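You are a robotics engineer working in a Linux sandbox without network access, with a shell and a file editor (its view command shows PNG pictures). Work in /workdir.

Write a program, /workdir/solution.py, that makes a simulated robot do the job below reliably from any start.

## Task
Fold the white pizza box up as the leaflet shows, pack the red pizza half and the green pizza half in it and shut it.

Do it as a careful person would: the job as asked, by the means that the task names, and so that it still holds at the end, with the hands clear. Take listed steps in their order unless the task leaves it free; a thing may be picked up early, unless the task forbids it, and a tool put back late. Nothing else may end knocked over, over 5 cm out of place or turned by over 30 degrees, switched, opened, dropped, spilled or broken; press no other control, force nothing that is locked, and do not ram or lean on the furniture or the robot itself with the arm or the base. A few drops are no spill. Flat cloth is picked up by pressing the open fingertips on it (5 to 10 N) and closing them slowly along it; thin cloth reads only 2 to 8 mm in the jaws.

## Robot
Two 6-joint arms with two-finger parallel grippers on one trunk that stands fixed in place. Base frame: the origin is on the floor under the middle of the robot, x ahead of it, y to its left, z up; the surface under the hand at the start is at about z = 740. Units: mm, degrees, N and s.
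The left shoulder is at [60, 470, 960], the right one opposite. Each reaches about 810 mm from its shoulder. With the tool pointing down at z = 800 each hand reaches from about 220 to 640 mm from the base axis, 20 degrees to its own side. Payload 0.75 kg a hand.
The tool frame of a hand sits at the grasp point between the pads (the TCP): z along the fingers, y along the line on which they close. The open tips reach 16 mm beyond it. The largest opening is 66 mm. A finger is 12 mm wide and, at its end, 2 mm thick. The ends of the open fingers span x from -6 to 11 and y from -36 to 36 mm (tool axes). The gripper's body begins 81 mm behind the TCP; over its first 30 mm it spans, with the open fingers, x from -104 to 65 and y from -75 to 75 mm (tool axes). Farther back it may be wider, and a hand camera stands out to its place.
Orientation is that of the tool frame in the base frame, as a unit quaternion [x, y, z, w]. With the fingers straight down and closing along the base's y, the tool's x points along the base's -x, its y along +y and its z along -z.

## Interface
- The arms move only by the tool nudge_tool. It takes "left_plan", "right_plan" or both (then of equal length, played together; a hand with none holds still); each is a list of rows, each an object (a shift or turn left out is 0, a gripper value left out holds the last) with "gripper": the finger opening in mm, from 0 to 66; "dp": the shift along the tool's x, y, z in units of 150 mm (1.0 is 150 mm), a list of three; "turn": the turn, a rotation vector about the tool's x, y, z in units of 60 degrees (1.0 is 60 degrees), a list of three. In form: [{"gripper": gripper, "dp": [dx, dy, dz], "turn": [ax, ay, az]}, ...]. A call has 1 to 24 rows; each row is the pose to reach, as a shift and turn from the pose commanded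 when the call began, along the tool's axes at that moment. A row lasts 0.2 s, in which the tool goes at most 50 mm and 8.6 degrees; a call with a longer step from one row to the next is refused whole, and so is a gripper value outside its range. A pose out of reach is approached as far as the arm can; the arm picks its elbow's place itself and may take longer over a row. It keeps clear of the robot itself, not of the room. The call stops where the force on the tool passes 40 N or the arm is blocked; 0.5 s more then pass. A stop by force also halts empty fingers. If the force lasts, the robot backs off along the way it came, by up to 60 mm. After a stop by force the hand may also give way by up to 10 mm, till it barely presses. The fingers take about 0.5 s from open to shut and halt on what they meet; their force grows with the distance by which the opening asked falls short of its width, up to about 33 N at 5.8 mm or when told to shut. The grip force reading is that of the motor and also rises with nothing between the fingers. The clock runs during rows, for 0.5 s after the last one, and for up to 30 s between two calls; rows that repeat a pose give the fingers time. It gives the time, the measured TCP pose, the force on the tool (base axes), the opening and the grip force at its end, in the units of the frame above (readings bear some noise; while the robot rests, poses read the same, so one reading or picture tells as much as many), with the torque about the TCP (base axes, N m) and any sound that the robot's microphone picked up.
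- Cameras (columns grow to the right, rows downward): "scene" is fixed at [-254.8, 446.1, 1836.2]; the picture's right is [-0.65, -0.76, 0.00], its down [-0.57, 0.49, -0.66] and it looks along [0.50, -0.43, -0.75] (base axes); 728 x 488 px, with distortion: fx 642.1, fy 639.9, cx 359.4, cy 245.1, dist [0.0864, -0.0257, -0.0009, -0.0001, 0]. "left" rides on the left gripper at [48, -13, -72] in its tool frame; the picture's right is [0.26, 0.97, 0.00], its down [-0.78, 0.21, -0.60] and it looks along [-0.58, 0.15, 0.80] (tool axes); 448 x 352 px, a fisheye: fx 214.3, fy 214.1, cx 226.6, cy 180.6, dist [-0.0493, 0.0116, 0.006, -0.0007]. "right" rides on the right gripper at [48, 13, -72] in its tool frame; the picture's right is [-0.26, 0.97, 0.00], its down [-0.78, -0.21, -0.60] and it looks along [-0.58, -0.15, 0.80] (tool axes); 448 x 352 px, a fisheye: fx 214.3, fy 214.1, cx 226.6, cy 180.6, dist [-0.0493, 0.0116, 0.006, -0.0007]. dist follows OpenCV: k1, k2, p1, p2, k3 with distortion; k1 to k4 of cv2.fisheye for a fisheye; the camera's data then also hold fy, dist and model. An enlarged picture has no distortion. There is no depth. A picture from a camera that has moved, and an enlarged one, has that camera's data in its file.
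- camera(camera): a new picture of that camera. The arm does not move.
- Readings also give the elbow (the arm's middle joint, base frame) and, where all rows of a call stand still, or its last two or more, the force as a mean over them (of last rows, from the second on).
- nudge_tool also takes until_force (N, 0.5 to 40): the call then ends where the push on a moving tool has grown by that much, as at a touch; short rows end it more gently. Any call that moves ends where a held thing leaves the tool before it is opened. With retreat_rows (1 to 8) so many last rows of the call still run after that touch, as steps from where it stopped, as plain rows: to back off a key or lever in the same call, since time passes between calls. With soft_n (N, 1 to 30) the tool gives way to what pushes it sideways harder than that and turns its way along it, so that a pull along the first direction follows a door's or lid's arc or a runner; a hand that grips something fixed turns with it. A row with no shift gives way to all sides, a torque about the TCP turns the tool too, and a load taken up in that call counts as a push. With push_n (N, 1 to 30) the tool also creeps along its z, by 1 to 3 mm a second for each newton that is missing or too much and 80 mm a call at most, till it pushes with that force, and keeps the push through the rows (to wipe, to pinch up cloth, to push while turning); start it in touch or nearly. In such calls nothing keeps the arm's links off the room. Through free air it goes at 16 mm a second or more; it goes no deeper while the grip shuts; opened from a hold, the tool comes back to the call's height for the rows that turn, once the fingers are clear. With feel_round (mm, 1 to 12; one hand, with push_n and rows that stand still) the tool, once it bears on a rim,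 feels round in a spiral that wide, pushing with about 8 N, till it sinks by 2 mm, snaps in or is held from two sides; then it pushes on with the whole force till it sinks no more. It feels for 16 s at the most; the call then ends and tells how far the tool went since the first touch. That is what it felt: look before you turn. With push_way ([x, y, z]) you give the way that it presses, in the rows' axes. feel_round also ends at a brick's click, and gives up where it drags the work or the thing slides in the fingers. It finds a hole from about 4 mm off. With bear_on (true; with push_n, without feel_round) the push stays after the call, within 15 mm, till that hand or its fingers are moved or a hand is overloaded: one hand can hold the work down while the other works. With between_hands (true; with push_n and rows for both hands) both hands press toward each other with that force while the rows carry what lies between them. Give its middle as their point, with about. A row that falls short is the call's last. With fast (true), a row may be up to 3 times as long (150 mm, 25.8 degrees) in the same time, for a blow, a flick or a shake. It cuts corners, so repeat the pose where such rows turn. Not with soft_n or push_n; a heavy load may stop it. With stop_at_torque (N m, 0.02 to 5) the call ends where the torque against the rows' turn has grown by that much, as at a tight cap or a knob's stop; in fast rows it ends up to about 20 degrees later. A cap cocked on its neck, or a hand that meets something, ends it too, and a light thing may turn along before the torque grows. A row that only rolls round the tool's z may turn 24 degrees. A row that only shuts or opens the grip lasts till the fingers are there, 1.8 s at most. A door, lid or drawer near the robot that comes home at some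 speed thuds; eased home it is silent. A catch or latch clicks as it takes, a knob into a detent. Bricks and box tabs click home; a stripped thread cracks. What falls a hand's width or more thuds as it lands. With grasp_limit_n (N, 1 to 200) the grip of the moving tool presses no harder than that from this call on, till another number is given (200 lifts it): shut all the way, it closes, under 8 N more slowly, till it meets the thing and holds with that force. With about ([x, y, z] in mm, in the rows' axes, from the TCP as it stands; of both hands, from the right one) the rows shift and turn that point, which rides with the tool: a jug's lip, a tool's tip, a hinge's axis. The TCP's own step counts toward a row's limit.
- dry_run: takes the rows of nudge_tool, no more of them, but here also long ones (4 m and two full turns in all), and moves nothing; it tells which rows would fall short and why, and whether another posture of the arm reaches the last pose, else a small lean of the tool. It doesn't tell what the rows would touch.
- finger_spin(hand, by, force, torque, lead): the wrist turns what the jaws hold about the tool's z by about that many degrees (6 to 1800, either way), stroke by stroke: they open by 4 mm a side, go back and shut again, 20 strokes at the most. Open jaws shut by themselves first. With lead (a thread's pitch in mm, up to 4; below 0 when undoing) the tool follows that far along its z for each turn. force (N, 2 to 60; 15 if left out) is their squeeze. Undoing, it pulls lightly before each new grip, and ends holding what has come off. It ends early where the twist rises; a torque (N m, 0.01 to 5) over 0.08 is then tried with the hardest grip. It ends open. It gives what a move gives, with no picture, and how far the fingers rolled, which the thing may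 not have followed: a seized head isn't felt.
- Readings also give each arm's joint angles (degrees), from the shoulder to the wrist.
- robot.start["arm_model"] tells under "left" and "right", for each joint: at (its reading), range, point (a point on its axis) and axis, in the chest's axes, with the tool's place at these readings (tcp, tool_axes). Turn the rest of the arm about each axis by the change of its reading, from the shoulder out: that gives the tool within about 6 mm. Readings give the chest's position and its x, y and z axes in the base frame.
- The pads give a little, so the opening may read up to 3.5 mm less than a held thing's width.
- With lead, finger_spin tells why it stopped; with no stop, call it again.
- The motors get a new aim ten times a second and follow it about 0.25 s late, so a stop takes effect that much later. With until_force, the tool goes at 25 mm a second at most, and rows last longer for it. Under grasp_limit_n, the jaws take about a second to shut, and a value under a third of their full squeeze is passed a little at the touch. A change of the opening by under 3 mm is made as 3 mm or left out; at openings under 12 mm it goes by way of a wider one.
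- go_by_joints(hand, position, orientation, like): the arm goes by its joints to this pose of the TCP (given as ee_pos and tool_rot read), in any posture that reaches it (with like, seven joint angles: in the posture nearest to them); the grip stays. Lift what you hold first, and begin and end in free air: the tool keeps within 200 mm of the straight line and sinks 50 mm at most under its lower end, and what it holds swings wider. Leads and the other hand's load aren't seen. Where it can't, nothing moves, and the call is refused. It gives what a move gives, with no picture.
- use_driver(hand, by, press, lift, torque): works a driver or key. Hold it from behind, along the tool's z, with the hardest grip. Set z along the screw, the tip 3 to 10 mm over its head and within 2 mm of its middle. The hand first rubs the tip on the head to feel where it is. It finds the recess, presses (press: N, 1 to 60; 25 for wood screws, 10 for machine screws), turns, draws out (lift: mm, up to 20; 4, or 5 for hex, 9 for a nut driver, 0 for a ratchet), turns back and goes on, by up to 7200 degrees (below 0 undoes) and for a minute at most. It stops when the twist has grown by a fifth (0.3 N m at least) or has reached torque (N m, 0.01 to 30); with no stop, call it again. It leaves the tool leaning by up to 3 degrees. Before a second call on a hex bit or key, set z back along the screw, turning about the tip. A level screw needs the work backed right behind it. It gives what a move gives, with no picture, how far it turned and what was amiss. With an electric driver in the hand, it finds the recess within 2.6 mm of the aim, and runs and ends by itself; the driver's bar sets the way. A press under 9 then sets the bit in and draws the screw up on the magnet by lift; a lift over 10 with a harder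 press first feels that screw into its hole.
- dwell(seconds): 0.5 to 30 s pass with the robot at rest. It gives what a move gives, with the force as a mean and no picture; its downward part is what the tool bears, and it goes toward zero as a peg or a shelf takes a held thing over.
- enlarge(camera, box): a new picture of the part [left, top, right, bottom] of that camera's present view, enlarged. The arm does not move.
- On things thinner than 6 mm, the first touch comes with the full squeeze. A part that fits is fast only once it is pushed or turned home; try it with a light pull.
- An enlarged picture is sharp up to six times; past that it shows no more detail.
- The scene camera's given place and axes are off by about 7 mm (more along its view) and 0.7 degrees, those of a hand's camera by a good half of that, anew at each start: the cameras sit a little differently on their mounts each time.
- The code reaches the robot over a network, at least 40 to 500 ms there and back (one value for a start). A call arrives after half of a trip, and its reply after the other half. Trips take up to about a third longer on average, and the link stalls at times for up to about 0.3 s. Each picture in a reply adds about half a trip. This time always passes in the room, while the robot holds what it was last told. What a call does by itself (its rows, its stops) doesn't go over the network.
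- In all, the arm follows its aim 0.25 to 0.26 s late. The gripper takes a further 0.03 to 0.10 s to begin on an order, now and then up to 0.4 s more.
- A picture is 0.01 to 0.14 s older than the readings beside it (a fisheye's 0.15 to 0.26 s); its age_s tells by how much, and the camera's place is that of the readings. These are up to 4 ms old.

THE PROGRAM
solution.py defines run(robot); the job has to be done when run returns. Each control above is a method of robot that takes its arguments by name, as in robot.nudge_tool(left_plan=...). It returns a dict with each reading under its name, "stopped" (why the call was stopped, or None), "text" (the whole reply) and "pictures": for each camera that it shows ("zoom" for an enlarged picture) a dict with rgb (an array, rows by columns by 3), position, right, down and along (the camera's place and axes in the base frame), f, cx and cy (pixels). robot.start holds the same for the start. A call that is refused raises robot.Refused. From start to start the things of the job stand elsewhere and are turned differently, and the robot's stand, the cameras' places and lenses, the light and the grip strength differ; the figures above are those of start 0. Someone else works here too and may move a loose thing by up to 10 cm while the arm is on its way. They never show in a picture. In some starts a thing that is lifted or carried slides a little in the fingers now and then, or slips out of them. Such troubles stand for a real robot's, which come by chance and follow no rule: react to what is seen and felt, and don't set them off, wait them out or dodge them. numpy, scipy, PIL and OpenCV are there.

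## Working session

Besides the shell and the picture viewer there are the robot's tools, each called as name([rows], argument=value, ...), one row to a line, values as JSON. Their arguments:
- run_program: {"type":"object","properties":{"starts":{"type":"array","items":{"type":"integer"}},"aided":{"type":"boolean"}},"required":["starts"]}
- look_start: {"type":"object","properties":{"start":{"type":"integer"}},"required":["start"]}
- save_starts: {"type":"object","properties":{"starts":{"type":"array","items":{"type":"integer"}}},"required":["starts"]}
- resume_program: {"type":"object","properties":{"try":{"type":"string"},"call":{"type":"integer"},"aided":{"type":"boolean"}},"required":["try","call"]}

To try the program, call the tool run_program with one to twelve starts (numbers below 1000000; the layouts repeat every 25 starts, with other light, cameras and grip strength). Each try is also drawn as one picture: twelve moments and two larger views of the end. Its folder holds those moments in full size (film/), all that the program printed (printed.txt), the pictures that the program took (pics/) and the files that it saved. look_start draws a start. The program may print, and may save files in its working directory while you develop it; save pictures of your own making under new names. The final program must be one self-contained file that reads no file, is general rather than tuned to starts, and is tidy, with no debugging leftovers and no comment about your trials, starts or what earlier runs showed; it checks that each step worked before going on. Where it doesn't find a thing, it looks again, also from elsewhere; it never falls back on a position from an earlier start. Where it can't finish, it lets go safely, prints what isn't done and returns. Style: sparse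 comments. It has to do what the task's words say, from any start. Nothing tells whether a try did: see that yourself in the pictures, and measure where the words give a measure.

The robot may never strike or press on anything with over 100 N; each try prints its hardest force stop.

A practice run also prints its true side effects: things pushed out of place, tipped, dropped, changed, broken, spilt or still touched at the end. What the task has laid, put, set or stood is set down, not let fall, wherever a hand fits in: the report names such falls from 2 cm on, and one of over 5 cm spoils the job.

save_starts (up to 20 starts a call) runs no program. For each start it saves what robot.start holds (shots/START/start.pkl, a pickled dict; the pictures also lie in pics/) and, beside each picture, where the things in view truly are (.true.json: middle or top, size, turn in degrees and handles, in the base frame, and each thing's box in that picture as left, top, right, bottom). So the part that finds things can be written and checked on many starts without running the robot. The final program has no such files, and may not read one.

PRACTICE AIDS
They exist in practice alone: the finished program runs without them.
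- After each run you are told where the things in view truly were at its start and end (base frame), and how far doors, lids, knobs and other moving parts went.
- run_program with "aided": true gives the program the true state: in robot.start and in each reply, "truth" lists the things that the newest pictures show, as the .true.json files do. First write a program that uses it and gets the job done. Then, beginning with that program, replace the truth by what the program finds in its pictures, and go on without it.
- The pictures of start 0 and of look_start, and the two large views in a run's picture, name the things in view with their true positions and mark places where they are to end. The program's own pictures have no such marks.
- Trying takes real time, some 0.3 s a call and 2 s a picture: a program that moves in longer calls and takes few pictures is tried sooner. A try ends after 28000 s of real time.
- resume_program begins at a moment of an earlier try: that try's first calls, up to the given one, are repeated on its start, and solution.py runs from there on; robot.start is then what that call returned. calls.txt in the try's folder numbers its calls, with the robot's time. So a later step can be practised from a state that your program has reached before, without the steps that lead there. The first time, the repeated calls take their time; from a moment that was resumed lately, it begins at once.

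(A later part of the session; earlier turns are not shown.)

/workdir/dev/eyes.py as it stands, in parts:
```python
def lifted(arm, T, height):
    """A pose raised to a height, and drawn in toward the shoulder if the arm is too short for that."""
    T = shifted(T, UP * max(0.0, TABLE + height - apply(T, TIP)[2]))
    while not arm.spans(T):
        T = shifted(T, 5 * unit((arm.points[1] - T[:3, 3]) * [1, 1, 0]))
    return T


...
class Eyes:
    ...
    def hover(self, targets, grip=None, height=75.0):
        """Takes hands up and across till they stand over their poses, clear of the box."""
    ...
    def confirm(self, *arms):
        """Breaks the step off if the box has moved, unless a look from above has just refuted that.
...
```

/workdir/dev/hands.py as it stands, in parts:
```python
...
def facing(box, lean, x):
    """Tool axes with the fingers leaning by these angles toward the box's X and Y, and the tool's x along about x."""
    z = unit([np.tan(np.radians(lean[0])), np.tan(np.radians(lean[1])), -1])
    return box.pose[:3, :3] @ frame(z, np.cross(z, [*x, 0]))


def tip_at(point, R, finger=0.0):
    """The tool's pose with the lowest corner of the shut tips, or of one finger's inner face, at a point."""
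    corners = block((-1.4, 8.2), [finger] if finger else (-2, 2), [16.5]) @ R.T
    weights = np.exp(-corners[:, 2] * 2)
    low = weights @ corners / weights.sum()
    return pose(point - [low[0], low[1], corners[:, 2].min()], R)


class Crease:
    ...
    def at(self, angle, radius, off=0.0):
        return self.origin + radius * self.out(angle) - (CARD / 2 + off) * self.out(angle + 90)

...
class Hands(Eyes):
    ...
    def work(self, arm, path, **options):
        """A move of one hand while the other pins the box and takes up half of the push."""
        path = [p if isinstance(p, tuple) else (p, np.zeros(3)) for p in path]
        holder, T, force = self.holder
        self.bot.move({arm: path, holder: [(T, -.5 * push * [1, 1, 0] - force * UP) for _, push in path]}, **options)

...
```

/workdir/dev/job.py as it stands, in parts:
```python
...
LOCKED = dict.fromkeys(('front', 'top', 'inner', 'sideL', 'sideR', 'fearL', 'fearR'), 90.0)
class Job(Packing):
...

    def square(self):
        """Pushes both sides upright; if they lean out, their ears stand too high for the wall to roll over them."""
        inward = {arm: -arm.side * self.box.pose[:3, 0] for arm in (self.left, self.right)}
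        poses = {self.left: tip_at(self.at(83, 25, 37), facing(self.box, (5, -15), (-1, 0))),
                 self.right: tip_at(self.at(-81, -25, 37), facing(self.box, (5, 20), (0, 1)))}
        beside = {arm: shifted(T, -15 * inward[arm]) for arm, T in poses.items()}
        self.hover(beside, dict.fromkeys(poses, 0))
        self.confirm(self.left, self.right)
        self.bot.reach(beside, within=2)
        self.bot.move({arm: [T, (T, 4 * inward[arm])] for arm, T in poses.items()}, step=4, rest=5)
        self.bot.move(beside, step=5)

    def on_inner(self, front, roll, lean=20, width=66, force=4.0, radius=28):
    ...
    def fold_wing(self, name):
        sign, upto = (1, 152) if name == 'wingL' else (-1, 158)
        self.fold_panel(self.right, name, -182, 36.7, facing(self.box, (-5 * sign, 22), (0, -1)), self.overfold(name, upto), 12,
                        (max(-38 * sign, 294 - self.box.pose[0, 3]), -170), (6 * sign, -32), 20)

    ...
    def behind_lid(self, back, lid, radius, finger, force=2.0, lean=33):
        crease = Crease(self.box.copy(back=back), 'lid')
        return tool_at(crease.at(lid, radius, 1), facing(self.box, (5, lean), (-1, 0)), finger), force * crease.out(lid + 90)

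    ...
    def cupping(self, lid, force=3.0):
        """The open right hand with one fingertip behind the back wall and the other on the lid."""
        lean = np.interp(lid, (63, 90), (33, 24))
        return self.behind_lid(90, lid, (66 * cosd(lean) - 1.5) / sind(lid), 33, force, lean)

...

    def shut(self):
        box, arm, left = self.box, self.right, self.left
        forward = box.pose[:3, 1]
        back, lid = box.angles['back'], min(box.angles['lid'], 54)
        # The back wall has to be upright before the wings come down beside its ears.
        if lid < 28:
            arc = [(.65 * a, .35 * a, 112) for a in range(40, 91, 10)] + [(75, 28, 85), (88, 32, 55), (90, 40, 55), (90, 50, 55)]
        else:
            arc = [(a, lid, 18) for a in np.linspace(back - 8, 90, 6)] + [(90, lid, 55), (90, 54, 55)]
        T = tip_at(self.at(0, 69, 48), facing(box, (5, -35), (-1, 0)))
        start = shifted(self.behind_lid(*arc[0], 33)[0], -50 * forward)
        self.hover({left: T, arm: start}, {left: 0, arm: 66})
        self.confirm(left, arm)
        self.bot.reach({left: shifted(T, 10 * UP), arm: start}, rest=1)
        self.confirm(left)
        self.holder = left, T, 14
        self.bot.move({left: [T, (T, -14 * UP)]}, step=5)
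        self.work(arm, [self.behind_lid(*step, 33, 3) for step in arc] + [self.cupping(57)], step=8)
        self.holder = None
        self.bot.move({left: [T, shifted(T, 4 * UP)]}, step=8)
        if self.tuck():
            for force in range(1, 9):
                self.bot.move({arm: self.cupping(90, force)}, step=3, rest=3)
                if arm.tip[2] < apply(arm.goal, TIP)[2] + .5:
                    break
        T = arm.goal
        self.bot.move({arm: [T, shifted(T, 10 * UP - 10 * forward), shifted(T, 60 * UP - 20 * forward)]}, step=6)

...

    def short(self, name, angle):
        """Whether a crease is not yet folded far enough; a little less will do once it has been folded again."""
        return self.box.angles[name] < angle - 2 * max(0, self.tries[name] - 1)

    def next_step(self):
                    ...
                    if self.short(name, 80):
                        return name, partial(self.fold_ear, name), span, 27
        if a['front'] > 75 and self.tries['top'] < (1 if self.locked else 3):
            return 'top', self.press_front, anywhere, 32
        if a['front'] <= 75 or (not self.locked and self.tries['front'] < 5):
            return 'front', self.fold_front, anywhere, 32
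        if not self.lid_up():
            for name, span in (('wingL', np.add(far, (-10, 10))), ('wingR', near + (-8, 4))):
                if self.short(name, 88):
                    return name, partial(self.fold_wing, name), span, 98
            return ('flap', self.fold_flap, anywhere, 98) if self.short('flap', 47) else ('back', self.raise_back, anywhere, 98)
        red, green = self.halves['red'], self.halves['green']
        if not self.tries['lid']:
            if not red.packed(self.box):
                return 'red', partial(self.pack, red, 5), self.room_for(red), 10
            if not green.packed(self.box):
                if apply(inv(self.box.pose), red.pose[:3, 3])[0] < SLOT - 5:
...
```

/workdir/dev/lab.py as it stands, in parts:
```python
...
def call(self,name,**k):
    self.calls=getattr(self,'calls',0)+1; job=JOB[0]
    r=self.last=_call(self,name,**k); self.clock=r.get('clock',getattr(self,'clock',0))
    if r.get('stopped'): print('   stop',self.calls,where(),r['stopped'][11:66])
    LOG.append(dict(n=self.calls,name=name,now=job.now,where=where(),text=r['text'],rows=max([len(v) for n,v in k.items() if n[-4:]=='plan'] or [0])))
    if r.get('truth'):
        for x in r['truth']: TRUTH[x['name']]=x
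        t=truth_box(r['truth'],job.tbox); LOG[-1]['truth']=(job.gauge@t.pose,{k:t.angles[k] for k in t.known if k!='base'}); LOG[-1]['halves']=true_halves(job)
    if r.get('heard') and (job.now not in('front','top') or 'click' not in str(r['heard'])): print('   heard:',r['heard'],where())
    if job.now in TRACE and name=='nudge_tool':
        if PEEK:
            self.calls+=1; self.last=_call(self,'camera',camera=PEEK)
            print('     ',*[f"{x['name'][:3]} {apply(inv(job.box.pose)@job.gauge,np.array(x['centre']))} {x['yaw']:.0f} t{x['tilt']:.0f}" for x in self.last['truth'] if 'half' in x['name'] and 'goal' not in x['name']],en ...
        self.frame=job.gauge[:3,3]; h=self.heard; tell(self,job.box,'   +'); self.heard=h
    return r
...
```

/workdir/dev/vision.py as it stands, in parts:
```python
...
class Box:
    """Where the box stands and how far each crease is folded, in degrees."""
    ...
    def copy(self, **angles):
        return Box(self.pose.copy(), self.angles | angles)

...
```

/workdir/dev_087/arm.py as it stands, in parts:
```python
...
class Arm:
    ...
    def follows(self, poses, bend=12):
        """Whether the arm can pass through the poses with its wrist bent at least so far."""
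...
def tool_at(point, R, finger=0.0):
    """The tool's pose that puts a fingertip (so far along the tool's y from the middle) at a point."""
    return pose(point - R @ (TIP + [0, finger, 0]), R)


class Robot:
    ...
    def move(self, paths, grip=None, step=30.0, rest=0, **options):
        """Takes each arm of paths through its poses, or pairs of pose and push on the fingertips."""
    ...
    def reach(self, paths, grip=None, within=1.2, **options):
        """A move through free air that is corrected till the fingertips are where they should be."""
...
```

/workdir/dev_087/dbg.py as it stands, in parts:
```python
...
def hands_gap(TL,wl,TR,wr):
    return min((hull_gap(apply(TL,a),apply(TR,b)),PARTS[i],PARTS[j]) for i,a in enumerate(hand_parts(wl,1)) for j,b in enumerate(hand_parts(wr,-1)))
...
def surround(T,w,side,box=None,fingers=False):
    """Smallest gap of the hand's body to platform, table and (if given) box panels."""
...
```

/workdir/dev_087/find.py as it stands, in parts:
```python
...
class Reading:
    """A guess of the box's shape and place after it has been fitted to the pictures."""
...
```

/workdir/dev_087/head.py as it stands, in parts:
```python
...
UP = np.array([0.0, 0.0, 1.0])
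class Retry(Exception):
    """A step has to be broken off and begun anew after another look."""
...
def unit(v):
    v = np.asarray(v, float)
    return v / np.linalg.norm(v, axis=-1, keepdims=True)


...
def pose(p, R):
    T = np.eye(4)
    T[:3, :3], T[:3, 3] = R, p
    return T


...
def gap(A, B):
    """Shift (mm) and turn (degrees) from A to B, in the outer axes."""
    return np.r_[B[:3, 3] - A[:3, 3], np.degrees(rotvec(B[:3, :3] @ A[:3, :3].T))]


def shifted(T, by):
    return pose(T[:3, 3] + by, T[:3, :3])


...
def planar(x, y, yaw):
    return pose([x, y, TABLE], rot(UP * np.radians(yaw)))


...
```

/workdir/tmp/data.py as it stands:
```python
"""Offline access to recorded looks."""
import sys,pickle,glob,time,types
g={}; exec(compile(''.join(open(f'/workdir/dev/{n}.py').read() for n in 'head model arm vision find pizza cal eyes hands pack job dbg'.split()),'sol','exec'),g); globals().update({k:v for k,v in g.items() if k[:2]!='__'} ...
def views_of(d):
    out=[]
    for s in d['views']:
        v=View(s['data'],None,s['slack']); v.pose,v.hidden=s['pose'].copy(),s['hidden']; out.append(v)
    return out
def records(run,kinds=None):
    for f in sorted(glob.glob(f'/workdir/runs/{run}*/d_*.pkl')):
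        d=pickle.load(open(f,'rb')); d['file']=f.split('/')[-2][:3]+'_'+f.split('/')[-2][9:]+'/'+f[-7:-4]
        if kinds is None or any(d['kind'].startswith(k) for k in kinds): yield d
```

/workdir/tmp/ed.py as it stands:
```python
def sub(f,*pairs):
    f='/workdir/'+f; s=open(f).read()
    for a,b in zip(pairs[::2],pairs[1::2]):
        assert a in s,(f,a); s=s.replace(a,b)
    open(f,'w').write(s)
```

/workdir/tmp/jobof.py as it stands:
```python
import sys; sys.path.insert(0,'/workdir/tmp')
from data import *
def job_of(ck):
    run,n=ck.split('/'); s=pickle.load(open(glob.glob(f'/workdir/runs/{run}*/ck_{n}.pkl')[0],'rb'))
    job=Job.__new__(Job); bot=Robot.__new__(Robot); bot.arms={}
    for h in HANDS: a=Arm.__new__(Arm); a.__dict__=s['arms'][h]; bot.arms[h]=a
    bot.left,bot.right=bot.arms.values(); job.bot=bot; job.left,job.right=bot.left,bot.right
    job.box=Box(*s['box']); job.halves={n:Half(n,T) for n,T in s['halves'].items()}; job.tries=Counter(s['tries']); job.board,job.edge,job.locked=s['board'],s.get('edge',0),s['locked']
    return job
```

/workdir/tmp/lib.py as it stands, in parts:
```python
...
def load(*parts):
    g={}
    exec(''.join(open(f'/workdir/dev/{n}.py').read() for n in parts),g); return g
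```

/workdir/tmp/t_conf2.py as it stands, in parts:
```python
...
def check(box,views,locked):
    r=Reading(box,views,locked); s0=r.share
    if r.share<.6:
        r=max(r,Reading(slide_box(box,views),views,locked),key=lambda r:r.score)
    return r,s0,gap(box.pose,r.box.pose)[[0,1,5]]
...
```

```bash
cd /workdir
python3 - <<'E'
import sys; sys.path.insert(0,'tmp')
from ed import sub
sub('dev/job.py','''    def shut(self):
''','''    def spread(self):
        """Draws the top of each side outward, so that the wings find room between them."""
        for sign in (1, -1):
            out = sign * self.box.pose[:3, 0]
            T = tool_at(self.at(74.5 * sign, 25, 47), facing(self.box, (0, -15), (-1, 0)))
            drawn = shifted(T, 3 * out)
            self.bot.reach({self.left: shifted(T, 12 * UP)})
            self.bot.move({self.left: [T, (T, -8 * UP), (drawn, 2 * out - 8 * UP)]}, step=3, rest=2)
            self.bot.move({self.left: [drawn, shifted(drawn, 15 * UP)]}, step=8)

    def shut(self):
''',
'''        self.confirm(left, arm)
        self.bot.reach({left: shifted(T, 10 * UP), arm: start}, rest=1)
''','''        self.confirm(left, arm)
        self.spread()
        self.bot.reach({left: shifted(T, 10 * UP), arm: start}, rest=1)
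''',
'''        self.work(arm, [self.behind_lid(*step, 33, 3) for step in arc] + [self.cupping(57)], step=8)
''','''        self.work(arm, [self.behind_lid(*step, 33, 3) for step in arc], step=8)
        print('lag %.1f' % (gap(arm.true, arm.goal)[:3] @ unit(arm.push)))
        self.work(arm, [self.cupping(57)], step=8)
        print('lag %.1f' % (gap(arm.true, arm.goal)[:3] @ unit(arm.push)))
''')
sub('dev/lab.py',"""            print('     ',*[f"{x['name'][:3]} """,""" 
            if job.now!='lid': print('     ',*[f"{x['name'][:3]} """)
E
./mk @088_start500/5 "ADOPT=dict(front=1,top=1)" "STOP='lid'" "TRACE=('lid',)" "PEEK='left'" "tell=lambda bot,box,label: print(bot.calls,*[f'{n}={v:.1f}' for t in [truth_box(bot.last.get('truth'))] for n,v in t.angles.items() if n in t.known and n in ('sideL','sideR','lid','top')],apply(inv(box.pose),bot.left.tip),bot.left.force.round(),truth_box(bot.last.get('truth')).pose[:2,3])"
```

```text
088_start500 call 53 clock 84.9 [['53', '85.5', 's', 'camera']]
```

resume_program(try="087_start500", call=609, aided=true)

```text
start 500: the program ran to its end; ended at 1246 s after 119 calls; force stops 0; side effects: none; picture: runs/090_start500/film.png
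truly, at the start (base frame, mm): white pizza box middle [352.0, 75.0, 741.0], turned 160.0 degrees; red pizza half middle [593.0, -29.0, 756.0], turned 91.0 degrees; white pizza box inside top [351.0, 73.0, 743.0], turned 160.0 degrees; green pizza half middle [594.0, -119.0, 756.0], turned -89.0 degrees; white pizza box right front ear middle [292.0, 197.0, 741.0], turned to -0.0 degrees (shut 90.0, open 0.0); white pizza box right side middle [259.0, 109.0, 741.0], turned to -0.0 degrees (shut 90.0, open 0.0); white pizza box front wall middle [384.0, 160.0, 741.0], turned to -0.0 degrees (shut 90.0, open 0.0); white pizza box wall top middle [393.0, 185.0, 741.0], turned to -0.0 degrees (shut 90.0, open 0.0); white pizza box inner wall middle [402.0, 209.0, 741.0], turned to 0.0 degrees (shut 90.0, open 0.0); white pizza box right back ear middle [227.0, 24.0, 741.0], turned to 0.0 degrees (shut 90.0, open 0.0); white pizza box back wall middle [320.0, -11.0, 741.0], turned to -0.0 degrees (shut 90.0, open 0.0); white pizza box left front ear middle [478.0, 128.0, 741.0], turned to -0.0 degrees (shut 90.0, open 0.0); white pizza box left side middle [445.0, 40.0, 741.0], turned to -0.0 degrees (shut 90.0, open 0.0); white pizza box left back ear middle [413.0, -45.0, 741.0], turned to 0.0 degrees (shut 90.0, open 0.0); parasol canopy middle [398.0, -435.0, 760.0], turned -90.0 degrees; white pizza box right lid wing middle [205.0, -64.0, 741.0], turned to 0.0 degrees (shut 90.0, open 0.0)
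truly, at the end (base frame, mm): white pizza box middle [332.0, 15.0, 741.0], turned 180.0 degrees; white pizza box inside top [332.0, 14.0, 743.0], turned 180.0 degrees; white pizza box wall top middle [332.0, 81.0, 787.0], turned to 87.4 degrees (shut 90.0, open 0.0); white pizza box right front ear middle [284.0, 81.0, 764.0], turned to 89.6 degrees (shut 90.0, open 0.0); white pizza box lid flap middle [332.0, 73.0, 769.0], turned to 87.3 degrees (shut 90.0, open 0.0); white pizza box lid middle [332.0, 8.0, 787.0], turned to 92.2 degrees (shut 90.0, open 0.0); white pizza box front wall middle [332.0, 85.0, 764.0], turned to 89.3 degrees (shut 90.0, open 0.0); white pizza box inner wall middle [332.0, 78.0, 765.0], turned to 91.7 degrees (shut 90.0, open 0.0); white pizza box right lid wing middle [260.0, 12.0, 770.0], turned to 88.2 degrees (shut 90.0, open 0.0); white pizza box right side middle [255.0, 16.0, 764.0], turned to 89.1 degrees (shut 90.0, open 0.0); white pizza box back wall middle [332.0, -55.0, 764.0], turned to 87.5 degrees (shut 90.0, open 0.0); white pizza box left side middle [408.0, 15.0, 764.0], turned to 91.0 degrees (shut 90.0, open 0.0); parasol canopy middle [398.0, -435.0, 760.0], turned -90.0 degrees; toy serving board middle [591.0, -60.0, 744.0], turned -89.0 degrees; parasol pole middle [543.0, -460.0, 806.0], turned -90.0 degrees
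truly, parts that move: white pizza box right front ear turns from 90 (shut) to 0 (open) degrees: -0 at the start, -0 to 89.8 on the way, 89.6 at the end; white pizza box right side turns from 90 (shut) to 0 (open) degrees: -0 at the start, -0 to 89.1 on the way, 89.1 at the end; white pizza box front wall turns from 90 (shut) to 0 (open) degrees: -0 at the start, -0 to 89.5 on the way, 89.3 at the end; white pizza box wall top turns from 90 (shut) to 0 (open) degrees: -0 at the start, -0 to 89.4 on the way, 87.4 at the end; white pizza box inner wall turns from 90 (shut) to 0 (open) degrees: 0 at the start, 0 to 92.3 on the way, 91.7 at the end; white pizza box right back ear turns from 90 (shut) to 0 (open) degrees: 0 at the start, 0 to 92.3 on the way, 89.3 at the end; white pizza box back wall turns from 90 (shut) to 0 (open) degrees: -0 at the start, -0 to 90.6 on the way, 87.5 at the end; white pizza box left front ear turns from 90 (shut) to 0 (open) degrees: -0 at the start, -0 to -0 on the way, -0 at the end
14.]
62 top=87.4 lid=5.8 sideL=91.2 sideR=89.1 [75.2 23.6 45.4] [-8.  7. 11.] [334.  14.]
64 top=87.4 lid=5.8 sideL=91.0 sideR=89.1 [74.4 23.3 55.1] [-2.  1. -4.] [335.  14.]
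66 top=87.4 lid=5.8 sideL=91.0 sideR=89.1 [-74.5  21.1  56.1] [ 4. -8. -4.] [335.  14.]
68 top=87.4 lid=5.8 sideL=91.0 sideR=89.1 [-73.9  22.1  58.6] [ 3. -9. -4.] [335.  14.]
70 top=87.4 lid=5.8 sideL=91.0 sideR=89.1 [-73.9  22.8  58.9] [  3. -10.  -3.] [335.  14.]
72 top=87.4 lid=5.8 sideL=91.0 sideR=89.1 [-74.   23.3  60.1] [ 4. -8. -2.] [335.  14.]
74 top=87.4 lid=5.8 sideL=91.0 sideR=89.0 [-77.5  26.5  45. ] [ 6. -7.  2.] [335.  14.]
76 top=87.4 lid=5.8 sideL=91.0 sideR=89.0 [-77.4  26.1  61.3] [-0.  1. -5.] [333.  16.]
78 top=87.4 lid=5.8 sideL=91.0 sideR=89.0 [ 3.4 67.6 60.7] [ 1. -2.  3.] [333.  16.]
80 top=87.4 lid=5.8 sideL=91.0 sideR=89.0 [ 2.2 68.1 59.8] [ 1. -1.  3.] [333.  16.]
83 top=87.4 lid=5.8 sideL=91.0 sideR=89.0 [ 1.9 68.  47.7] [ 1. -0. 18.] [333.  16.]
85 top=87.4 lid=10.8 sideL=91.0 sideR=89.0 [ 1.6 68.8 47.4] [0. 2. 7.] [333.  16.]
87 top=87.4 lid=47.0 sideR=89.0 [ 1.5 69.1 47.5] [ 1. -0.  9.] [333.  16.]
lag 0.2
89 top=87.4 lid=55.5 sideL=91.0 sideR=89.0 [ 1.5 69.1 47.3] [2. 1. 6.] [333.  16.]
lag -1.0
91 top=87.4 lid=54.9 sideL=91.0 sideR=89.0 [ 1.1 68.4 50.5] [-1.  1. -5.] [332.  17.]
93 top=87.4 lid=59.8 sideL=91.0 sideR=89.0 [-1.1 97.4 60.2] [-0.  2. -7.] [332.  17.]
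95 top=87.4 lid=60.8 sideL=91.0 sideR=89.0 [-1.2 60.1 77.7] [-5. 10.  1.] [332.  17.]
97 top=87.4 lid=69.5 sideL=91.0 sideR=89.0 [-1.9 57.4 67.9] [-3.  8.  3.] [332.  17.]
99 top=87.4 lid=71.4 sideL=91.0 sideR=89.0 [-1.4 56.6 64.1] [-4.  6.  3.] [332.  17.]
101 top=87.4 lid=77.1 sideL=91.0 sideR=89.0 [-0.5 56.5 51.7] [1. 1. 2.] [332.  17.]
103 top=87.4 lid=85.1 sideL=91.0 sideR=89.0 [-0.8 57.1 50.7] [2. 1. 1.] [332.  15.]
105 top=87.4 lid=86.2 sideL=91.0 sideR=89.0 [-1.6 89.6 75.8] [ 4. -8. -4.] [332.  14.]
107 top=87.4 lid=89.9 sideL=91.0 sideR=89.0 [-1.6 89.9 76.2] [ 5. -8. -4.] [332.  15.]
109 top=87.4 lid=92.1 sideL=91.0 sideR=89.1 [-1.6 89.9 76.2] [ 5. -8. -3.] [332.  15.]
111 top=87.4 lid=92.2 sideL=91.0 sideR=89.1 [-1.6 89.9 76.2] [ 4. -7. -6.] [332.  15.]
113 top=87.4 lid=92.2 sideL=91.0 sideR=89.1 [ -3.7  93.1 176.2] [-0.  2. -5.] [332.  15.]
115 top=87.4 lid=92.2 sideL=91.0 sideR=89.1 [-42.8  80.7 213.6] [-5.  8. -3.] [332.  15.]
117 top=87.4 lid=92.2 sideL=91.0 sideR=89.1 [-42.   80.4 213.9] [-4.  4. -3.] [332.  15.]
13 lid back=87 =96 flap=84 [ 5. -0. -0.]  !lid:92>96 fearL:0>90;
```

```bash
cd /workdir && head -36 runs/090_start500/printed.txt | cut -c1-330 | grep -v "^[0-9][0-9] top=87.4" | head -40;  head -36 runs/090_start500/printed.txt | grep "^[0-9][0-9] top=87.4" | head -12
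```

```text
resume 5 84.9 1084.0
true {'front': 89, 'top': 89, 'inner': 90, 'back': 39, 'lid': 6, 'flap': 55, 'sideL': 0, 'sideR': 89, 'fearL': 0, 'fearR': 90, 'bearL': 89, 'bearR': 92, 'wingL': 87, 'wingR': 88}  ![3.9 0.9 0.3] sideL:-0>90 fearL:0>90 [array([  31.,   -3., -178.]), array([-44.,  -0.,   0.])]
8 place wingR=98 s0.50  !fearL:0>90 wingR:88>98; 10 place wingR=92 s0.54  ![-4.1  1.2  0.4] fearL:0>90; 52 top=87.4 lid=5.8 sideL=91.3 sideR=89.1 [  4.1  67.6 177.9] [ 1. -2.  4.] [333.  14.]
lag 0.2
lag -1.0
101 top=87.4 lid=77.1 sideL=91.0 sideR=89.0 [-0.5 56.5 51.7] [1. 1. 2.] [332.  17.]
103 top=87.4 lid=85.1 sideL=91.0 sideR=89.0 [-0.8 57.1 50.7] [2. 1. 1.] [332.  15.]
105 top=87.4 lid=86.2 sideL=91.0 sideR=89.0 [-1.6 89.6 75.8] [ 4. -8. -4.] [332.  14.]
107 top=87.4 lid=89.9 sideL=91.0 sideR=89.0 [-1.6 89.9 76.2] [ 5. -8. -4.] [332.  15.]
109 top=87.4 lid=92.1 sideL=91.0 sideR=89.1 [-1.6 89.9 76.2] [ 5. -8. -3.] [332.  15.]
111 top=87.4 lid=92.2 sideL=91.0 sideR=89.1 [-1.6 89.9 76.2] [ 4. -7. -6.] [332.  15.]
113 top=87.4 lid=92.2 sideL=91.0 sideR=89.1 [ -3.7  93.1 176.2] [-0.  2. -5.] [332.  15.]
115 top=87.4 lid=92.2 sideL=91.0 sideR=89.1 [-42.8  80.7 213.6] [-5.  8. -3.] [332.  15.]
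117 top=87.4 lid=92.2 sideL=91.0 sideR=89.1 [-42.   80.4 213.9] [-4.  4. -3.] [332.  15.]
56 top=87.4 lid=5.8 sideL=91.3 sideR=89.1 [75.5 29.3 60.7] [-8.  9.  1.] [333.  14.]
58 top=87.4 lid=5.8 sideL=91.3 sideR=89.1 [75.2 27.7 59.8] [-8.  9.  1.] [333.  14.]
60 top=87.4 lid=5.8 sideL=91.3 sideR=89.1 [75.2 25.6 59.1] [-8. 10.  1.] [333.  14.]
62 top=87.4 lid=5.8 sideL=91.2 sideR=89.1 [75.2 23.6 45.4] [-8.  7. 11.] [334.  14.]
64 top=87.4 lid=5.8 sideL=91.0 sideR=89.1 [74.4 23.3 55.1] [-2.  1. -4.] [335.  14.]
66 top=87.4 lid=5.8 sideL=91.0 sideR=89.1 [-74.5  21.1  56.1] [ 4. -8. -4.] [335.  14.]
68 top=87.4 lid=5.8 sideL=91.0 sideR=89.1 [-73.9  22.1  58.6] [ 3. -9. -4.] [335.  14.]
70 top=87.4 lid=5.8 sideL=91.0 sideR=89.1 [-73.9  22.8  58.9] [  3. -10.  -3.] [335.  14.]
72 top=87.4 lid=5.8 sideL=91.0 sideR=89.1 [-74.   23.3  60.1] [ 4. -8. -2.] [335.  14.]
74 top=87.4 lid=5.8 sideL=91.0 sideR=89.0 [-77.5  26.5  45. ] [ 6. -7.  2.] [335.  14.]
76 top=87.4 lid=5.8 sideL=91.0 sideR=89.0 [-77.4  26.1  61.3] [-0.  1. -5.] [333.  16.]
78 top=87.4 lid=5.8 sideL=91.0 sideR=89.0 [ 3.4 67.6 60.7] [ 1. -2.  3.] [333.  16.]
```

```bash
cd /workdir && cp dev_087/job.py dev/job.py && python3 - <<'E'
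import sys; sys.path.insert(0,'tmp')
from ed import sub
sub('dev/job.py','''    def square(self):
        """Pushes both sides upright; if they lean out, their ears stand too high for the wall to roll over them."""
        inward = {arm: -arm.side * self.box.pose[:3, 0] for arm in (self.left, self.right)}
        poses = {self.left: tip_at(self.at(83, 25, 37), facing(self.box, (5, -15), (-1, 0))),
                 self.right: tip_at(self.at(-81, -25, 37), facing(self.box, (5, 20), (0, 1)))}
        beside = {arm: shifted(T, -15 * inward[arm]) for arm, T in poses.items()}
        self.hover(beside, dict.fromkeys(poses, 0))
        self.confirm(self.left, self.right)
        self.bot.reach(beside, within=2)
        self.bot.move({arm: [T, (T, 4 * inward[arm])] for arm, T in poses.items()}, step=4, rest=5)
        self.bot.move(beside, step=5)
''','''    def push_sides(self, left, right, outward):
        """Pushes on both sides at once from these poses, outward (1) or inward (-1)."""
        poses = {self.left: left, self.right: right}
        ways = {arm: outward * arm.side * self.box.pose[:3, 0] for arm in poses}
        beside = {arm: shifted(T, -15 * ways[arm]) for arm, T in poses.items()}
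        self.hover(beside, dict.fromkeys(poses, 0))
        self.confirm(self.left, self.right)
        self.bot.reach(beside, within=2)
        self.bot.move({arm: [T, (T, 4 * ways[arm])] for arm, T in poses.items()}, step=4, rest=5)
        self.bot.move(beside, step=5)

    def square(self):
        """Pushes the sides upright; if they lean out, their ears stand too high for the wall to roll over them."""
        self.push_sides(tip_at(self.at(83, 25, 37), facing(self.box, (5, -15), (-1, 0))),
                        tip_at(self.at(-81, -25, 37), facing(self.box, (5, 20), (0, 1))), -1)

    def spread(self):
        """Pushes the sides apart, so that the wings find room between them."""
        self.push_sides(tip_at(self.at(69, 42, 37), facing(self.box, (5, -18), (0, 1))),
                        tip_at(self.at(-67, 20, 37), facing(self.box, (5, 12), (0, -1))), 1)
''',
'''        # The back wall has to be upright before''','''        if lid < 28 and self.tries['lid'] > 1:
            self.spread()
        # The back wall has to be upright before''',
'''        self.work(arm, [self.behind_lid(*step, 33, 3) for step in arc] + [self.cupping(57)], step=8)
''','''        path = [self.behind_lid(*step, 33, 3) for step in arc]
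        self.work(arm, path, step=8)
        print('lag %.1f' % (gap(arm.true, arm.goal)[:3] @ unit(arm.push)))
        if gap(arm.true, arm.goal)[:3] @ unit(arm.push) > 3:
            self.work(arm, path[::-1] + [start], step=12)
            raise Retry('the wings do not go in')
        self.work(arm, [self.cupping(57)], step=8)
''',
"(90, 40, 55), (90, 50, 55)]","(90, 40, 55), (90, 54, 55)]",
"(1, 152) if name == 'wingL' else (-1, 158)","(1, 154) if name == 'wingL' else (-1, 159)",
"if self.short(name, 88):","if self.short(name, 91):")
E
./mk >/dev/null; cat > tmp/t_spread.py <<'E'
import sys; sys.path.insert(0,'/workdir/tmp')
from jobof import *
job=job_of('084_start411/65')
for x in (315,350):
  for y in (-2,22):
    job.box=Box(planar(x,y,0),job.box.angles|dict(back=48,lid=27,flap=60))
    def ps(L,R,o):
        for d in (0,15):
            l,r=shifted(L,[-d,0,0]),shifted(R,[d,0,0])
            print(x,y,d,hands_gap(l,0,r,0),surround(l,0,1,job.box),surround(r,0,-1,job.box),job.left.follows([lifted(job.left,l,195),l]),job.right.follows([lifted(job.right,r,195),r]),min(surround(shifted(r,h*UP),0,-1,job.box) for h in (20,40,60)))
    job.push_sides=ps; job.spread()
E
python3 tmp/t_spread.py | sed -E 's/([0-9])\.[0-9]+/\1/g; s/np.float64//g'; python3 - <<'E'
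import pickle,glob,numpy as np
E={'wingL':[],'wingR':[]}
for f in sorted(glob.glob('/workdir/runs/08[1-6]*/d_*.pkl'))+sorted(glob.glob('/workdir/runs/075*/d_*.pkl')):
    d=pickle.load(open(f,'rb'))
    if d['kind'] in E: E[d['kind']].append(d['after']['box'][1][d['kind']]-d['truth'][1][d['kind']])
for k,v in E.items(): print(k,np.sort(np.round(v,1)))
E
```

```text
315 -2 0 (14, 'rail', 'rail') (60, 'body', 'back') (22, 'rail', 'platform') True True (30, 'cam', 'wingR')
315 -2 15 (7, 'dummy', 'rail') (60, 'body', 'back') (22, 'rail', 'platform') True True (30, 'cam', 'wingR')
315 22 0 (14, 'rail', 'rail') (60, 'body', 'back') (22, 'rail', 'platform') True True (30, 'cam', 'wingR')
315 22 15 (7, 'dummy', 'rail') (60, 'body', 'back') (22, 'rail', 'platform') True True (30, 'cam', 'wingR')
350 -2 0 (14, 'rail', 'rail') (60, 'body', 'back') (25, 'cam', 'wingR') True True (30, 'cam', 'wingR')
350 -2 15 (7, 'dummy', 'rail') (60, 'body', 'back') (25, 'cam', 'wingR') True True (30, 'cam', 'wingR')
350 22 0 (14, 'rail', 'rail') (60, 'body', 'back') (25, 'cam', 'wingR') True True (30, 'cam', 'wingR')
350 22 15 (7, 'dummy', 'rail') (60, 'body', 'back') (25, 'cam', 'wingR') True True (30, 'cam', 'wingR')
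wingL [-0.8 -0.7 -0.7 -0.7 -0.6 -0.5 -0.5 -0.3 -0.3 -0.3 -0.3 -0.3 -0.2 -0.2
 -0.2 -0.2 -0.2 -0.1 -0.1 -0.1 -0.   0.1  0.2  0.2  0.2  0.3  0.4  0.4]
wingR [-1.2 -1.  -0.9 -0.7 -0.6 -0.5 -0.5 -0.4 -0.4 -0.4 -0.4 -0.4 -0.3 -0.3
 -0.3 -0.3 -0.3 -0.2 -0.2 -0.2 -0.1 -0.1 -0.1 -0.   0.   0.   0.1  0.1
  0.1  0.1  0.1  0.2  0.3  0.4  0.5  0.6  0.8  0.9]
```

```bash
cd /workdir && python3 - <<'E'
import sys; sys.path.insert(0,'tmp')
from ed import sub
sub('dev/job.py',"self.at(69, 42, 37), facing(self.box, (5, -18), (0, 1))","self.at(70, 42, 37), facing(self.box, (0, -21), (0, 1))",
"self.at(-67, 20, 37), facing(self.box, (5, 12), (0, -1))","self.at(-69, 18, 37), facing(self.box, (2, 14), (0, -1))",
"def short(self, name, angle):","def short(self, name, angle, leeway=2.0):","angle - 2 * max(0","angle - leeway * max(0","self.short(name, 91)","self.short(name, 91, .7)")
E
./mk >/dev/null; python3 tmp/t_spread.py | sed -E 's/([0-9])\.[0-9]+/\1/g; s/np.float64//g' | sed -n '1,2p;5,6p'
./mk @088_start500/5 "ADOPT=dict(front=1,top=1)" "TRACE=('lid',)" "PEEK='left'" "_short=Job.next_step" "Job.next_step=lambda j: (j.tries.update(lid=0), None if j.is_shut() else ('lid',j.shut,(315,350),10))[1]" "tell=lambda bot,box,label: ('push_sides' in (w:=' '.join(f.name for f in traceback.extract_stack())) and 'reach' not in w or 'work' in w.split()) and print(bot.calls,*[f'{n}={v:.1f}' for t in [truth_box(bot.last.get('truth'))] for n,v in t.angles.items() if n in t.known and n in ('sideL','sideR','lid','top','wingL')],truth_box(bot.last.get('truth')).pose[:2,3])"
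```

```text
315 -2 0 (22, 'rail', 'rail') (60, 'body', 'back') (20, 'cam', 'wingR') True True (25, 'cam', 'wingR')
315 -2 15 (16, 'dummy', 'rail') (60, 'body', 'back') (20, 'cam', 'wingR') True True (25, 'cam', 'wingR')
350 -2 0 (22, 'rail', 'rail') (60, 'body', 'back') (20, 'cam', 'wingR') True True (25, 'cam', 'wingR')
350 -2 15 (16, 'dummy', 'rail') (60, 'body', 'back') (20, 'cam', 'wingR') True True (25, 'cam', 'wingR')
088_start500 call 53 clock 84.9 [['53', '85.5', 's', 'camera']]
```

resume_program(try="087_start500", call=609, aided=true)

```text
start 500: the program ran to its end; ended at 1815 s after 499 calls; force stops 0; side effects: none; picture: runs/091_start500/film.png
truly, at the start (base frame, mm): white pizza box middle [352.0, 75.0, 741.0], turned 160.0 degrees; red pizza half middle [593.0, -29.0, 756.0], turned 91.0 degrees; white pizza box inside top [351.0, 73.0, 743.0], turned 160.0 degrees; green pizza half middle [594.0, -119.0, 756.0], turned -89.0 degrees; white pizza box right front ear middle [292.0, 197.0, 741.0], turned to -0.0 degrees (shut 90.0, open 0.0); white pizza box right side middle [259.0, 109.0, 741.0], turned to -0.0 degrees (shut 90.0, open 0.0); white pizza box front wall middle [384.0, 160.0, 741.0], turned to -0.0 degrees (shut 90.0, open 0.0); white pizza box wall top middle [393.0, 185.0, 741.0], turned to -0.0 degrees (shut 90.0, open 0.0); white pizza box inner wall middle [402.0, 209.0, 741.0], turned to 0.0 degrees (shut 90.0, open 0.0); white pizza box right back ear middle [227.0, 24.0, 741.0], turned to 0.0 degrees (shut 90.0, open 0.0); white pizza box back wall middle [320.0, -11.0, 741.0], turned to -0.0 degrees (shut 90.0, open 0.0); white pizza box left front ear middle [478.0, 128.0, 741.0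], turned to -0.0 degrees (shut 90.0, open 0.0); white pizza box left side middle [445.0, 40.0, 741.0], turned to -0.0 degrees (shut 90.0, open 0.0); white pizza box left back ear middle [413.0, -45.0, 741.0], turned to 0.0 degrees (shut 90.0, open 0.0); parasol canopy middle [398.0, -435.0, 760.0], turned -90.0 degrees; white pizza box right lid wing middle [205.0, -64.0, 741.0], turned to 0.0 degrees (shut 90.0, open 0.0)
truly, at the end (base frame, mm): white pizza box middle [333.0, 16.0, 741.0], turned -178.0 degrees; red pizza half middle [370.0, 14.0, 751.0], turned -177.0 degrees; white pizza box inside top [333.0, 14.0, 743.0], turned -178.0 degrees; green pizza half middle [295.0, 15.0, 751.0], turned 0.0 degrees; white pizza box lid flap middle [336.0, -114.0, 911.0], turned to 55.2 degrees (shut 90.0, open 0.0); white pizza box lid middle [336.0, -104.0, 836.0], turned to 22.4 degrees (shut 90.0, open 0.0); white pizza box right lid wing middle [263.0, -91.0, 844.0], turned to 88.2 degrees (shut 90.0, open 0.0); white pizza box left lid wing middle [411.0, -87.0, 844.0], turned to 76.1 degrees (shut 90.0, open 0.0); white pizza box wall top middle [331.0, 82.0, 787.0], turned to 86.8 degrees (shut 90.0, open 0.0); white pizza box front wall middle [331.0, 85.0, 764.0], turned to 89.4 degrees (shut 90.0, open 0.0); white pizza box inner wall middle [331.0, 78.0, 765.0], turned to 92.2 degrees (shut 90.0, open 0.0); white pizza box right front ear middle [282.0, 80.0, 764.0], turned to 89.6 degrees (shut 90.0, open 0.0); white pizza box back wall middle [335.0, -68.0, 759.0], turned to 48.6 degrees (shut 90.0, open 0.0); white pizza box right back ear middle [283.0, -50.0, 764.0], turned to 92.5 degrees (shut 90.0, open 0.0); white pizza box left back ear middle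 [386.0, -49.0, 764.0], turned to 89.6 degrees (shut 90.0, open 0.0); white pizza box left side middle [409.0, 18.0, 764.0], turned to 89.1 degrees (shut 90.0, open 0.0)
truly, parts that move: white pizza box right front ear turns from 90 (shut) to 0 (open) degrees: -0 at the start, -0 to 91 on the way, 89.6 at the end; white pizza box right side turns from 90 (shut) to 0 (open) degrees: -0 at the start, -0 to 89.2 on the way, 89.1 at the end; white pizza box front wall turns from 90 (shut) to 0 (open) degrees: -0 at the start, -0 to 90.7 on the way, 89.4 at the end; white pizza box wall top turns from 90 (shut) to 0 (open) degrees: -0 at the start, -0 to 89.3 on the way, 86.8 at the end; white pizza box inner wall turns from 90 (shut) to 0 (open) degrees: 0 at the start, 0 to 92.9 on the way, 92.2 at the end; white pizza box right back ear turns from 90 (shut) to 0 (open) degrees: 0 at the start, 0 to 97.5 on the way, 92.5 at the end; white pizza box back wall turns from 90 (shut) to 0 (open) degrees: -0 at the start, -0 to 90.9 on the way, 48.6 at the end; white pizza box left front ear turns from 90 (shut) to 0 (open) degrees: -0 at the start, -0 to -0 on the way, -0 at the end

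269 top=88.3 lid=21.7 sideL=89.0 sideR=89.0 wingL=77.9 [333.  18.]
271 top=88.3 lid=21.7 sideL=89.0 sideR=89.0 wingL=77.9 [333.  17.]
288 top=88.3 lid=23.3 sideL=89.1 sideR=89.1 wingL=77.9 [333.  18.]
290 top=88.3 lid=43.0 sideL=89.1 sideR=89.1 wingL=77.5 [335.  20.]
lag 6.0
292 top=88.3 lid=22.1 sideL=89.1 sideR=89.1 wingL=77.3 [335.  20.]
294 top=88.3 lid=22.1 sideL=89.1 sideR=89.1 [335.  20.]
lid: the wings do not go in
31 lid =19 s0.58  !lid:22>19 fearL:0>90; 33 place back=58 lid=9 bearR=123 s0.54  ![-3.8  0.6  1.2] back:48>58 lid:22>9 fearL:0>90 bearR:92>123 wingR:88>98; 325 top=87.5 lid=21.8 sideL=89.1 sideR=89.1 wingL=77.3 [333.  16.]
337 top=87.5 lid=21.6 sideL=88.9 sideR=89.0 wingL=77.3 [328.  16.]
339 top=87.5 lid=21.6 sideL=88.9 sideR=89.0 wingL=77.3 [327.  15.]
358 top=87.5 lid=23.5 sideL=89.0 sideR=89.0 wingL=77.3 [327.  15.]
360 top=87.5 lid=43.0 sideL=89.0 sideR=89.1 wingL=76.8 [331.  18.]
lag 6.2
362 top=87.5 lid=22.3 sideL=89.1 sideR=89.1 wingL=76.8 [332.  18.]
364 top=87.5 lid=22.3 sideL=89.1 sideR=89.1 [332.  17.]
lid: the wings do not go in
37 lid =11 s0.55  ![-3.6  0.7  1.1] back:48>57 lid:22>11 fearL:0>90 bearR:92>124 wingR:88>98; 376 top=87.5 lid=22.1 sideL=89.1 sideR=89.1 wingL=76.8 [331.  16.]
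386 top=87.5 lid=22.0 sideL=89.0 sideR=89.0 wingL=76.8 [327.  16.]
388 top=87.5 lid=21.9 sideL=89.0 sideR=89.0 wingL=76.8 [326.  16.]
407 top=87.5 lid=23.4 sideL=89.1 sideR=89.1 wingL=76.8 [326.  16.]
409 top=87.5 lid=43.0 sideL=89.0 wingL=76.4 [328.  19.]
lag 6.0
411 top=87.5 lid=22.3 sideL=89.1 sideR=89.1 wingL=76.4 [329.  19.]
413 top=87.5 lid=22.3 sideL=89.1 sideR=89.1 [329.  19.]
lid: the wings do not go in
41 lid =13 s0.53  !lid:22>13 fearL:0>90 bearR:92>126; 43 place  s0.56  ![-3.5  0.8  0.7] lid:21>13 fearL:0>90 bearR:92>124 wingR:88>97; 446 top=86.8 lid=21.4 sideL=89.1 sideR=89.1 wingL=76.4 [333.  12.]
458 top=86.8 lid=21.4 sideL=88.9 sideR=88.9 wingL=76.4 [330.  13.]
460 top=86.8 lid=21.3 sideL=88.9 sideR=88.9 wingL=76.4 [329.  12.]
479 top=86.8 lid=23.7 sideL=89.0 sideR=89.0 wingL=76.4 [329.  12.]
481 top=86.8 lid=43.1 sideL=89.0 wingL=76.0 [333.  16.]
lag 5.0
483 top=86.8 lid=22.4 sideL=89.1 sideR=89.1 wingL=76.1 [333.  16.]
485 top=86.8 lid=22.4 sideL=89.1 sideR=89.1 [333.  16.]
lid: the wings do not go in
47 lid =15 s0.54  ![-4.6  0.6  0.4] lid:22>15 fearL:0>90 bearR:92>125 wingR:88>98; 48 lid   ![-4.6  0.6  0.4] lid:22>15 fearL:0>90 bearR:92>125 wingR:88>98; Giving up: the step "lid" keeps failing.
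Not done: shutting the box.
```

```bash
cd /workdir && sed -n '3,26p' runs/091_start500/printed.txt | cut -c1-200; cat tmp/show2.py | head -20
```

```text
27 top=89.2 lid=11.1 sideL=91.6 sideR=89.1 wingL=87.3 [334.  16.]
29 top=89.2 lid=42.3 sideR=89.2 wingL=86.5 [336.  18.]
lag 7.2
31 top=89.2 lid=18.7 sideL=91.3 sideR=89.2 wingL=85.2 [337.  17.]
33 top=89.2 lid=18.7 sideL=91.3 sideR=89.2 [337.  17.]
lid: the wings do not go in
9 lid back=53 =10 wingR=99 s0.58  ![-5.   0.5  0.5] lid:19>10 fearL:0>90 wingR:88>99; 45 top=89.2 lid=18.7 sideL=91.3 sideR=89.2 wingL=85.2 [337.  17.]
55 top=89.2 lid=18.5 sideL=90.7 sideR=89.1 wingL=85.2 [333.  18.]
57 top=89.2 lid=18.5 sideL=90.5 sideR=89.1 wingL=85.2 [332.  18.]
76 top=89.2 lid=20.9 sideL=90.5 sideR=89.2 wingL=85.2 [332.  18.]
78 top=89.2 lid=42.4 sideL=90.1 sideR=89.2 wingL=83.5 [334.  20.]
lag 5.9
80 top=89.2 lid=20.2 sideL=89.4 sideR=89.2 wingL=80.9 [335.  19.]
82 top=89.2 lid=20.2 sideL=89.4 sideR=89.2 [335.  19.]
lid: the wings do not go in
13 lid =13 s0.56  ![-4.1  0.2  0.5] lid:20>13 fearL:0>90 wingR:88>98; 94 top=89.2 lid=20.2 sideL=89.4 sideR=89.2 wingL=80.9 [335.  19.]
102 top=89.2 lid=20.0 sideL=89.1 sideR=89.1 wingL=80.9 [332.  19.]
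104 top=89.2 lid=20.0 sideL=89.1 sideR=89.1 wingL=80.9 [331.  19.]
123 top=89.2 lid=22.0 sideL=89.1 sideR=89.1 wingL=80.9 [330.  19.]
125 top=89.2 lid=42.8 sideL=89.1 sideR=89.2 wingL=80.2 [333.  22.]
lag 4.9
127 top=89.2 lid=21.2 sideL=89.2 sideR=89.2 wingL=79.7 [333.  22.]
129 top=89.2 lid=21.2 sideL=89.2 sideR=89.2 [333.  22.]
lid: the wings do not go in
import sys; sys.path.insert(0,'/workdir/tmp')
from data import *
ims=[]
for a in sys.argv[1:]:
    run,n=a.split('/')
    for d in records(run):
        if int(d['file'][-3:])==int(n):
            for v in views_of(d):
                im=overlay(v,Box(*d['before']['box']),None,2); cv2.putText(im,a+d['kind'],(5,15),0,.6,(0,255,255),1); ims.append(im)
while len(ims)%2: ims.append(ims[0]*0)
cv2.imwrite('/workdir/tmp/m.png',np.vstack([np.hstack(ims[i:i+2]) for i in range(0,len(ims),2)]))
```

```bash
cd /workdir
cat tmp/data.py; cat > tmp/t_w2.py <<'E'
import sys; sys.path.insert(0,'/workdir/tmp')
from data import *
out=[]
for f in sorted(glob.glob('/workdir/runs/08[14]*/log.pkl')+glob.glob('/workdir/runs/075*/log.pkl')):
    L=pickle.load(open(f,'rb')); last={}
    for e in L:
        if 'truth' in e and e['now']!='lid':
            for k in ('wingL','wingR'):
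                if k in e['truth'][1]: last.setdefault(k,{})[e['now'] if e['now']==k else 'end']=e['truth'][1][k]
    out.append([round(v['end']-v[k],1) for k,v in sorted(last.items())])
print(out)
for d in records('091'):
    if d['kind'] in('adopt','lid','place') and int(d['file'][-3:])<20:
        t=Box(*d['truth']).copy(**LOCKED); V=views_of(d)[-2:]
        print(d['file'][-3:],d['kind'],*[(gap(t.pose,r.box.pose)[[0,1,5]],round(r.share,2)) for r in [Reading(t,[v],LOCKED) for v in V]+[Reading(t,V,LOCKED)]])
E
OMP_NUM_THREADS=1 python3 tmp/t_w2.py | sed 's/np.float64//g; s/array//g'
```

```text
"""Offline access to recorded looks."""
import sys,pickle,glob,time,types
g={}; exec(compile(''.join(open(f'/workdir/dev/{n}.py').read() for n in 'head model arm vision find pizza cal eyes hands pack job dbg'.split()),'sol','exec'),g); globals().update({k:v for k,v in g.items() if k[:2]!='__'})
def views_of(d):
    out=[]
    for s in d['views']:
        v=View(s['data'],None,s['slack']); v.pose,v.hidden=s['pose'].copy(),s['hidden']; out.append(v)
    return out
def records(run,kinds=None):
    for f in sorted(glob.glob(f'/workdir/runs/{run}*/d_*.pkl')):
        d=pickle.load(open(f,'rb')); d['file']=f.split('/')[-2][:3]+'_'+f.split('/')[-2][9:]+'/'+f[-7:-4]
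        if kinds is None or any(d['kind'].startswith(k) for k in kinds): yield d
[[0.0, -0.1], [0.0, -0.1], [-0.1, -0.1], [-0.1, 0.0], [-0.1, 0.0], [-0.1, 0.0], [0.0, 0.0], [-0.1, 0.0], [0.0, 0.0], [0.0, -0.1], [-0.1, -0.1], [-0.1, -0.1], [-0.1, 0.0], [-0.1, -0.1], [-0.1, -0.1], [-0.1, 0.0], [-0.1, 0.0], [-0.1, -0.1], [-0.1, 0.0], [-0.1, -0.1], [-0.1, 0.0]]
006 adopt (([-4.9, -0.2,  3.4]), (0.28)) (([-0.1,  0.6,  0.8]), (0.64)) (([-3.8,  0.2,  1.2]), (0.49))
009 lid (([-7.9,  0.6,  0.4]), (0.43)) (([-0.8,  0.5,  0.1]), (0.65)) (([-4.3,  0.8,  0.5]), (0.6))
013 lid (([-6.8, -0.4,  0.4]), (0.29)) (([-0.5,  0.6,  0.2]), (0.64)) (([-3.7,  0.3,  0.5]), (0.54))
017 lid (([-0.3,  0.1,  1.3]), (0.19)) (([ 0.4, -0.2,  0.7]), (0.66)) (([-0.1,  0. ,  0.8]), (0.54))
019 place (([-5. ,  0.3,  3.4]), (0.21)) (([-0.4,  0.6,  0.8]), (0.64)) (([-3.8,  0.7,  1.2]), (0.55))
```

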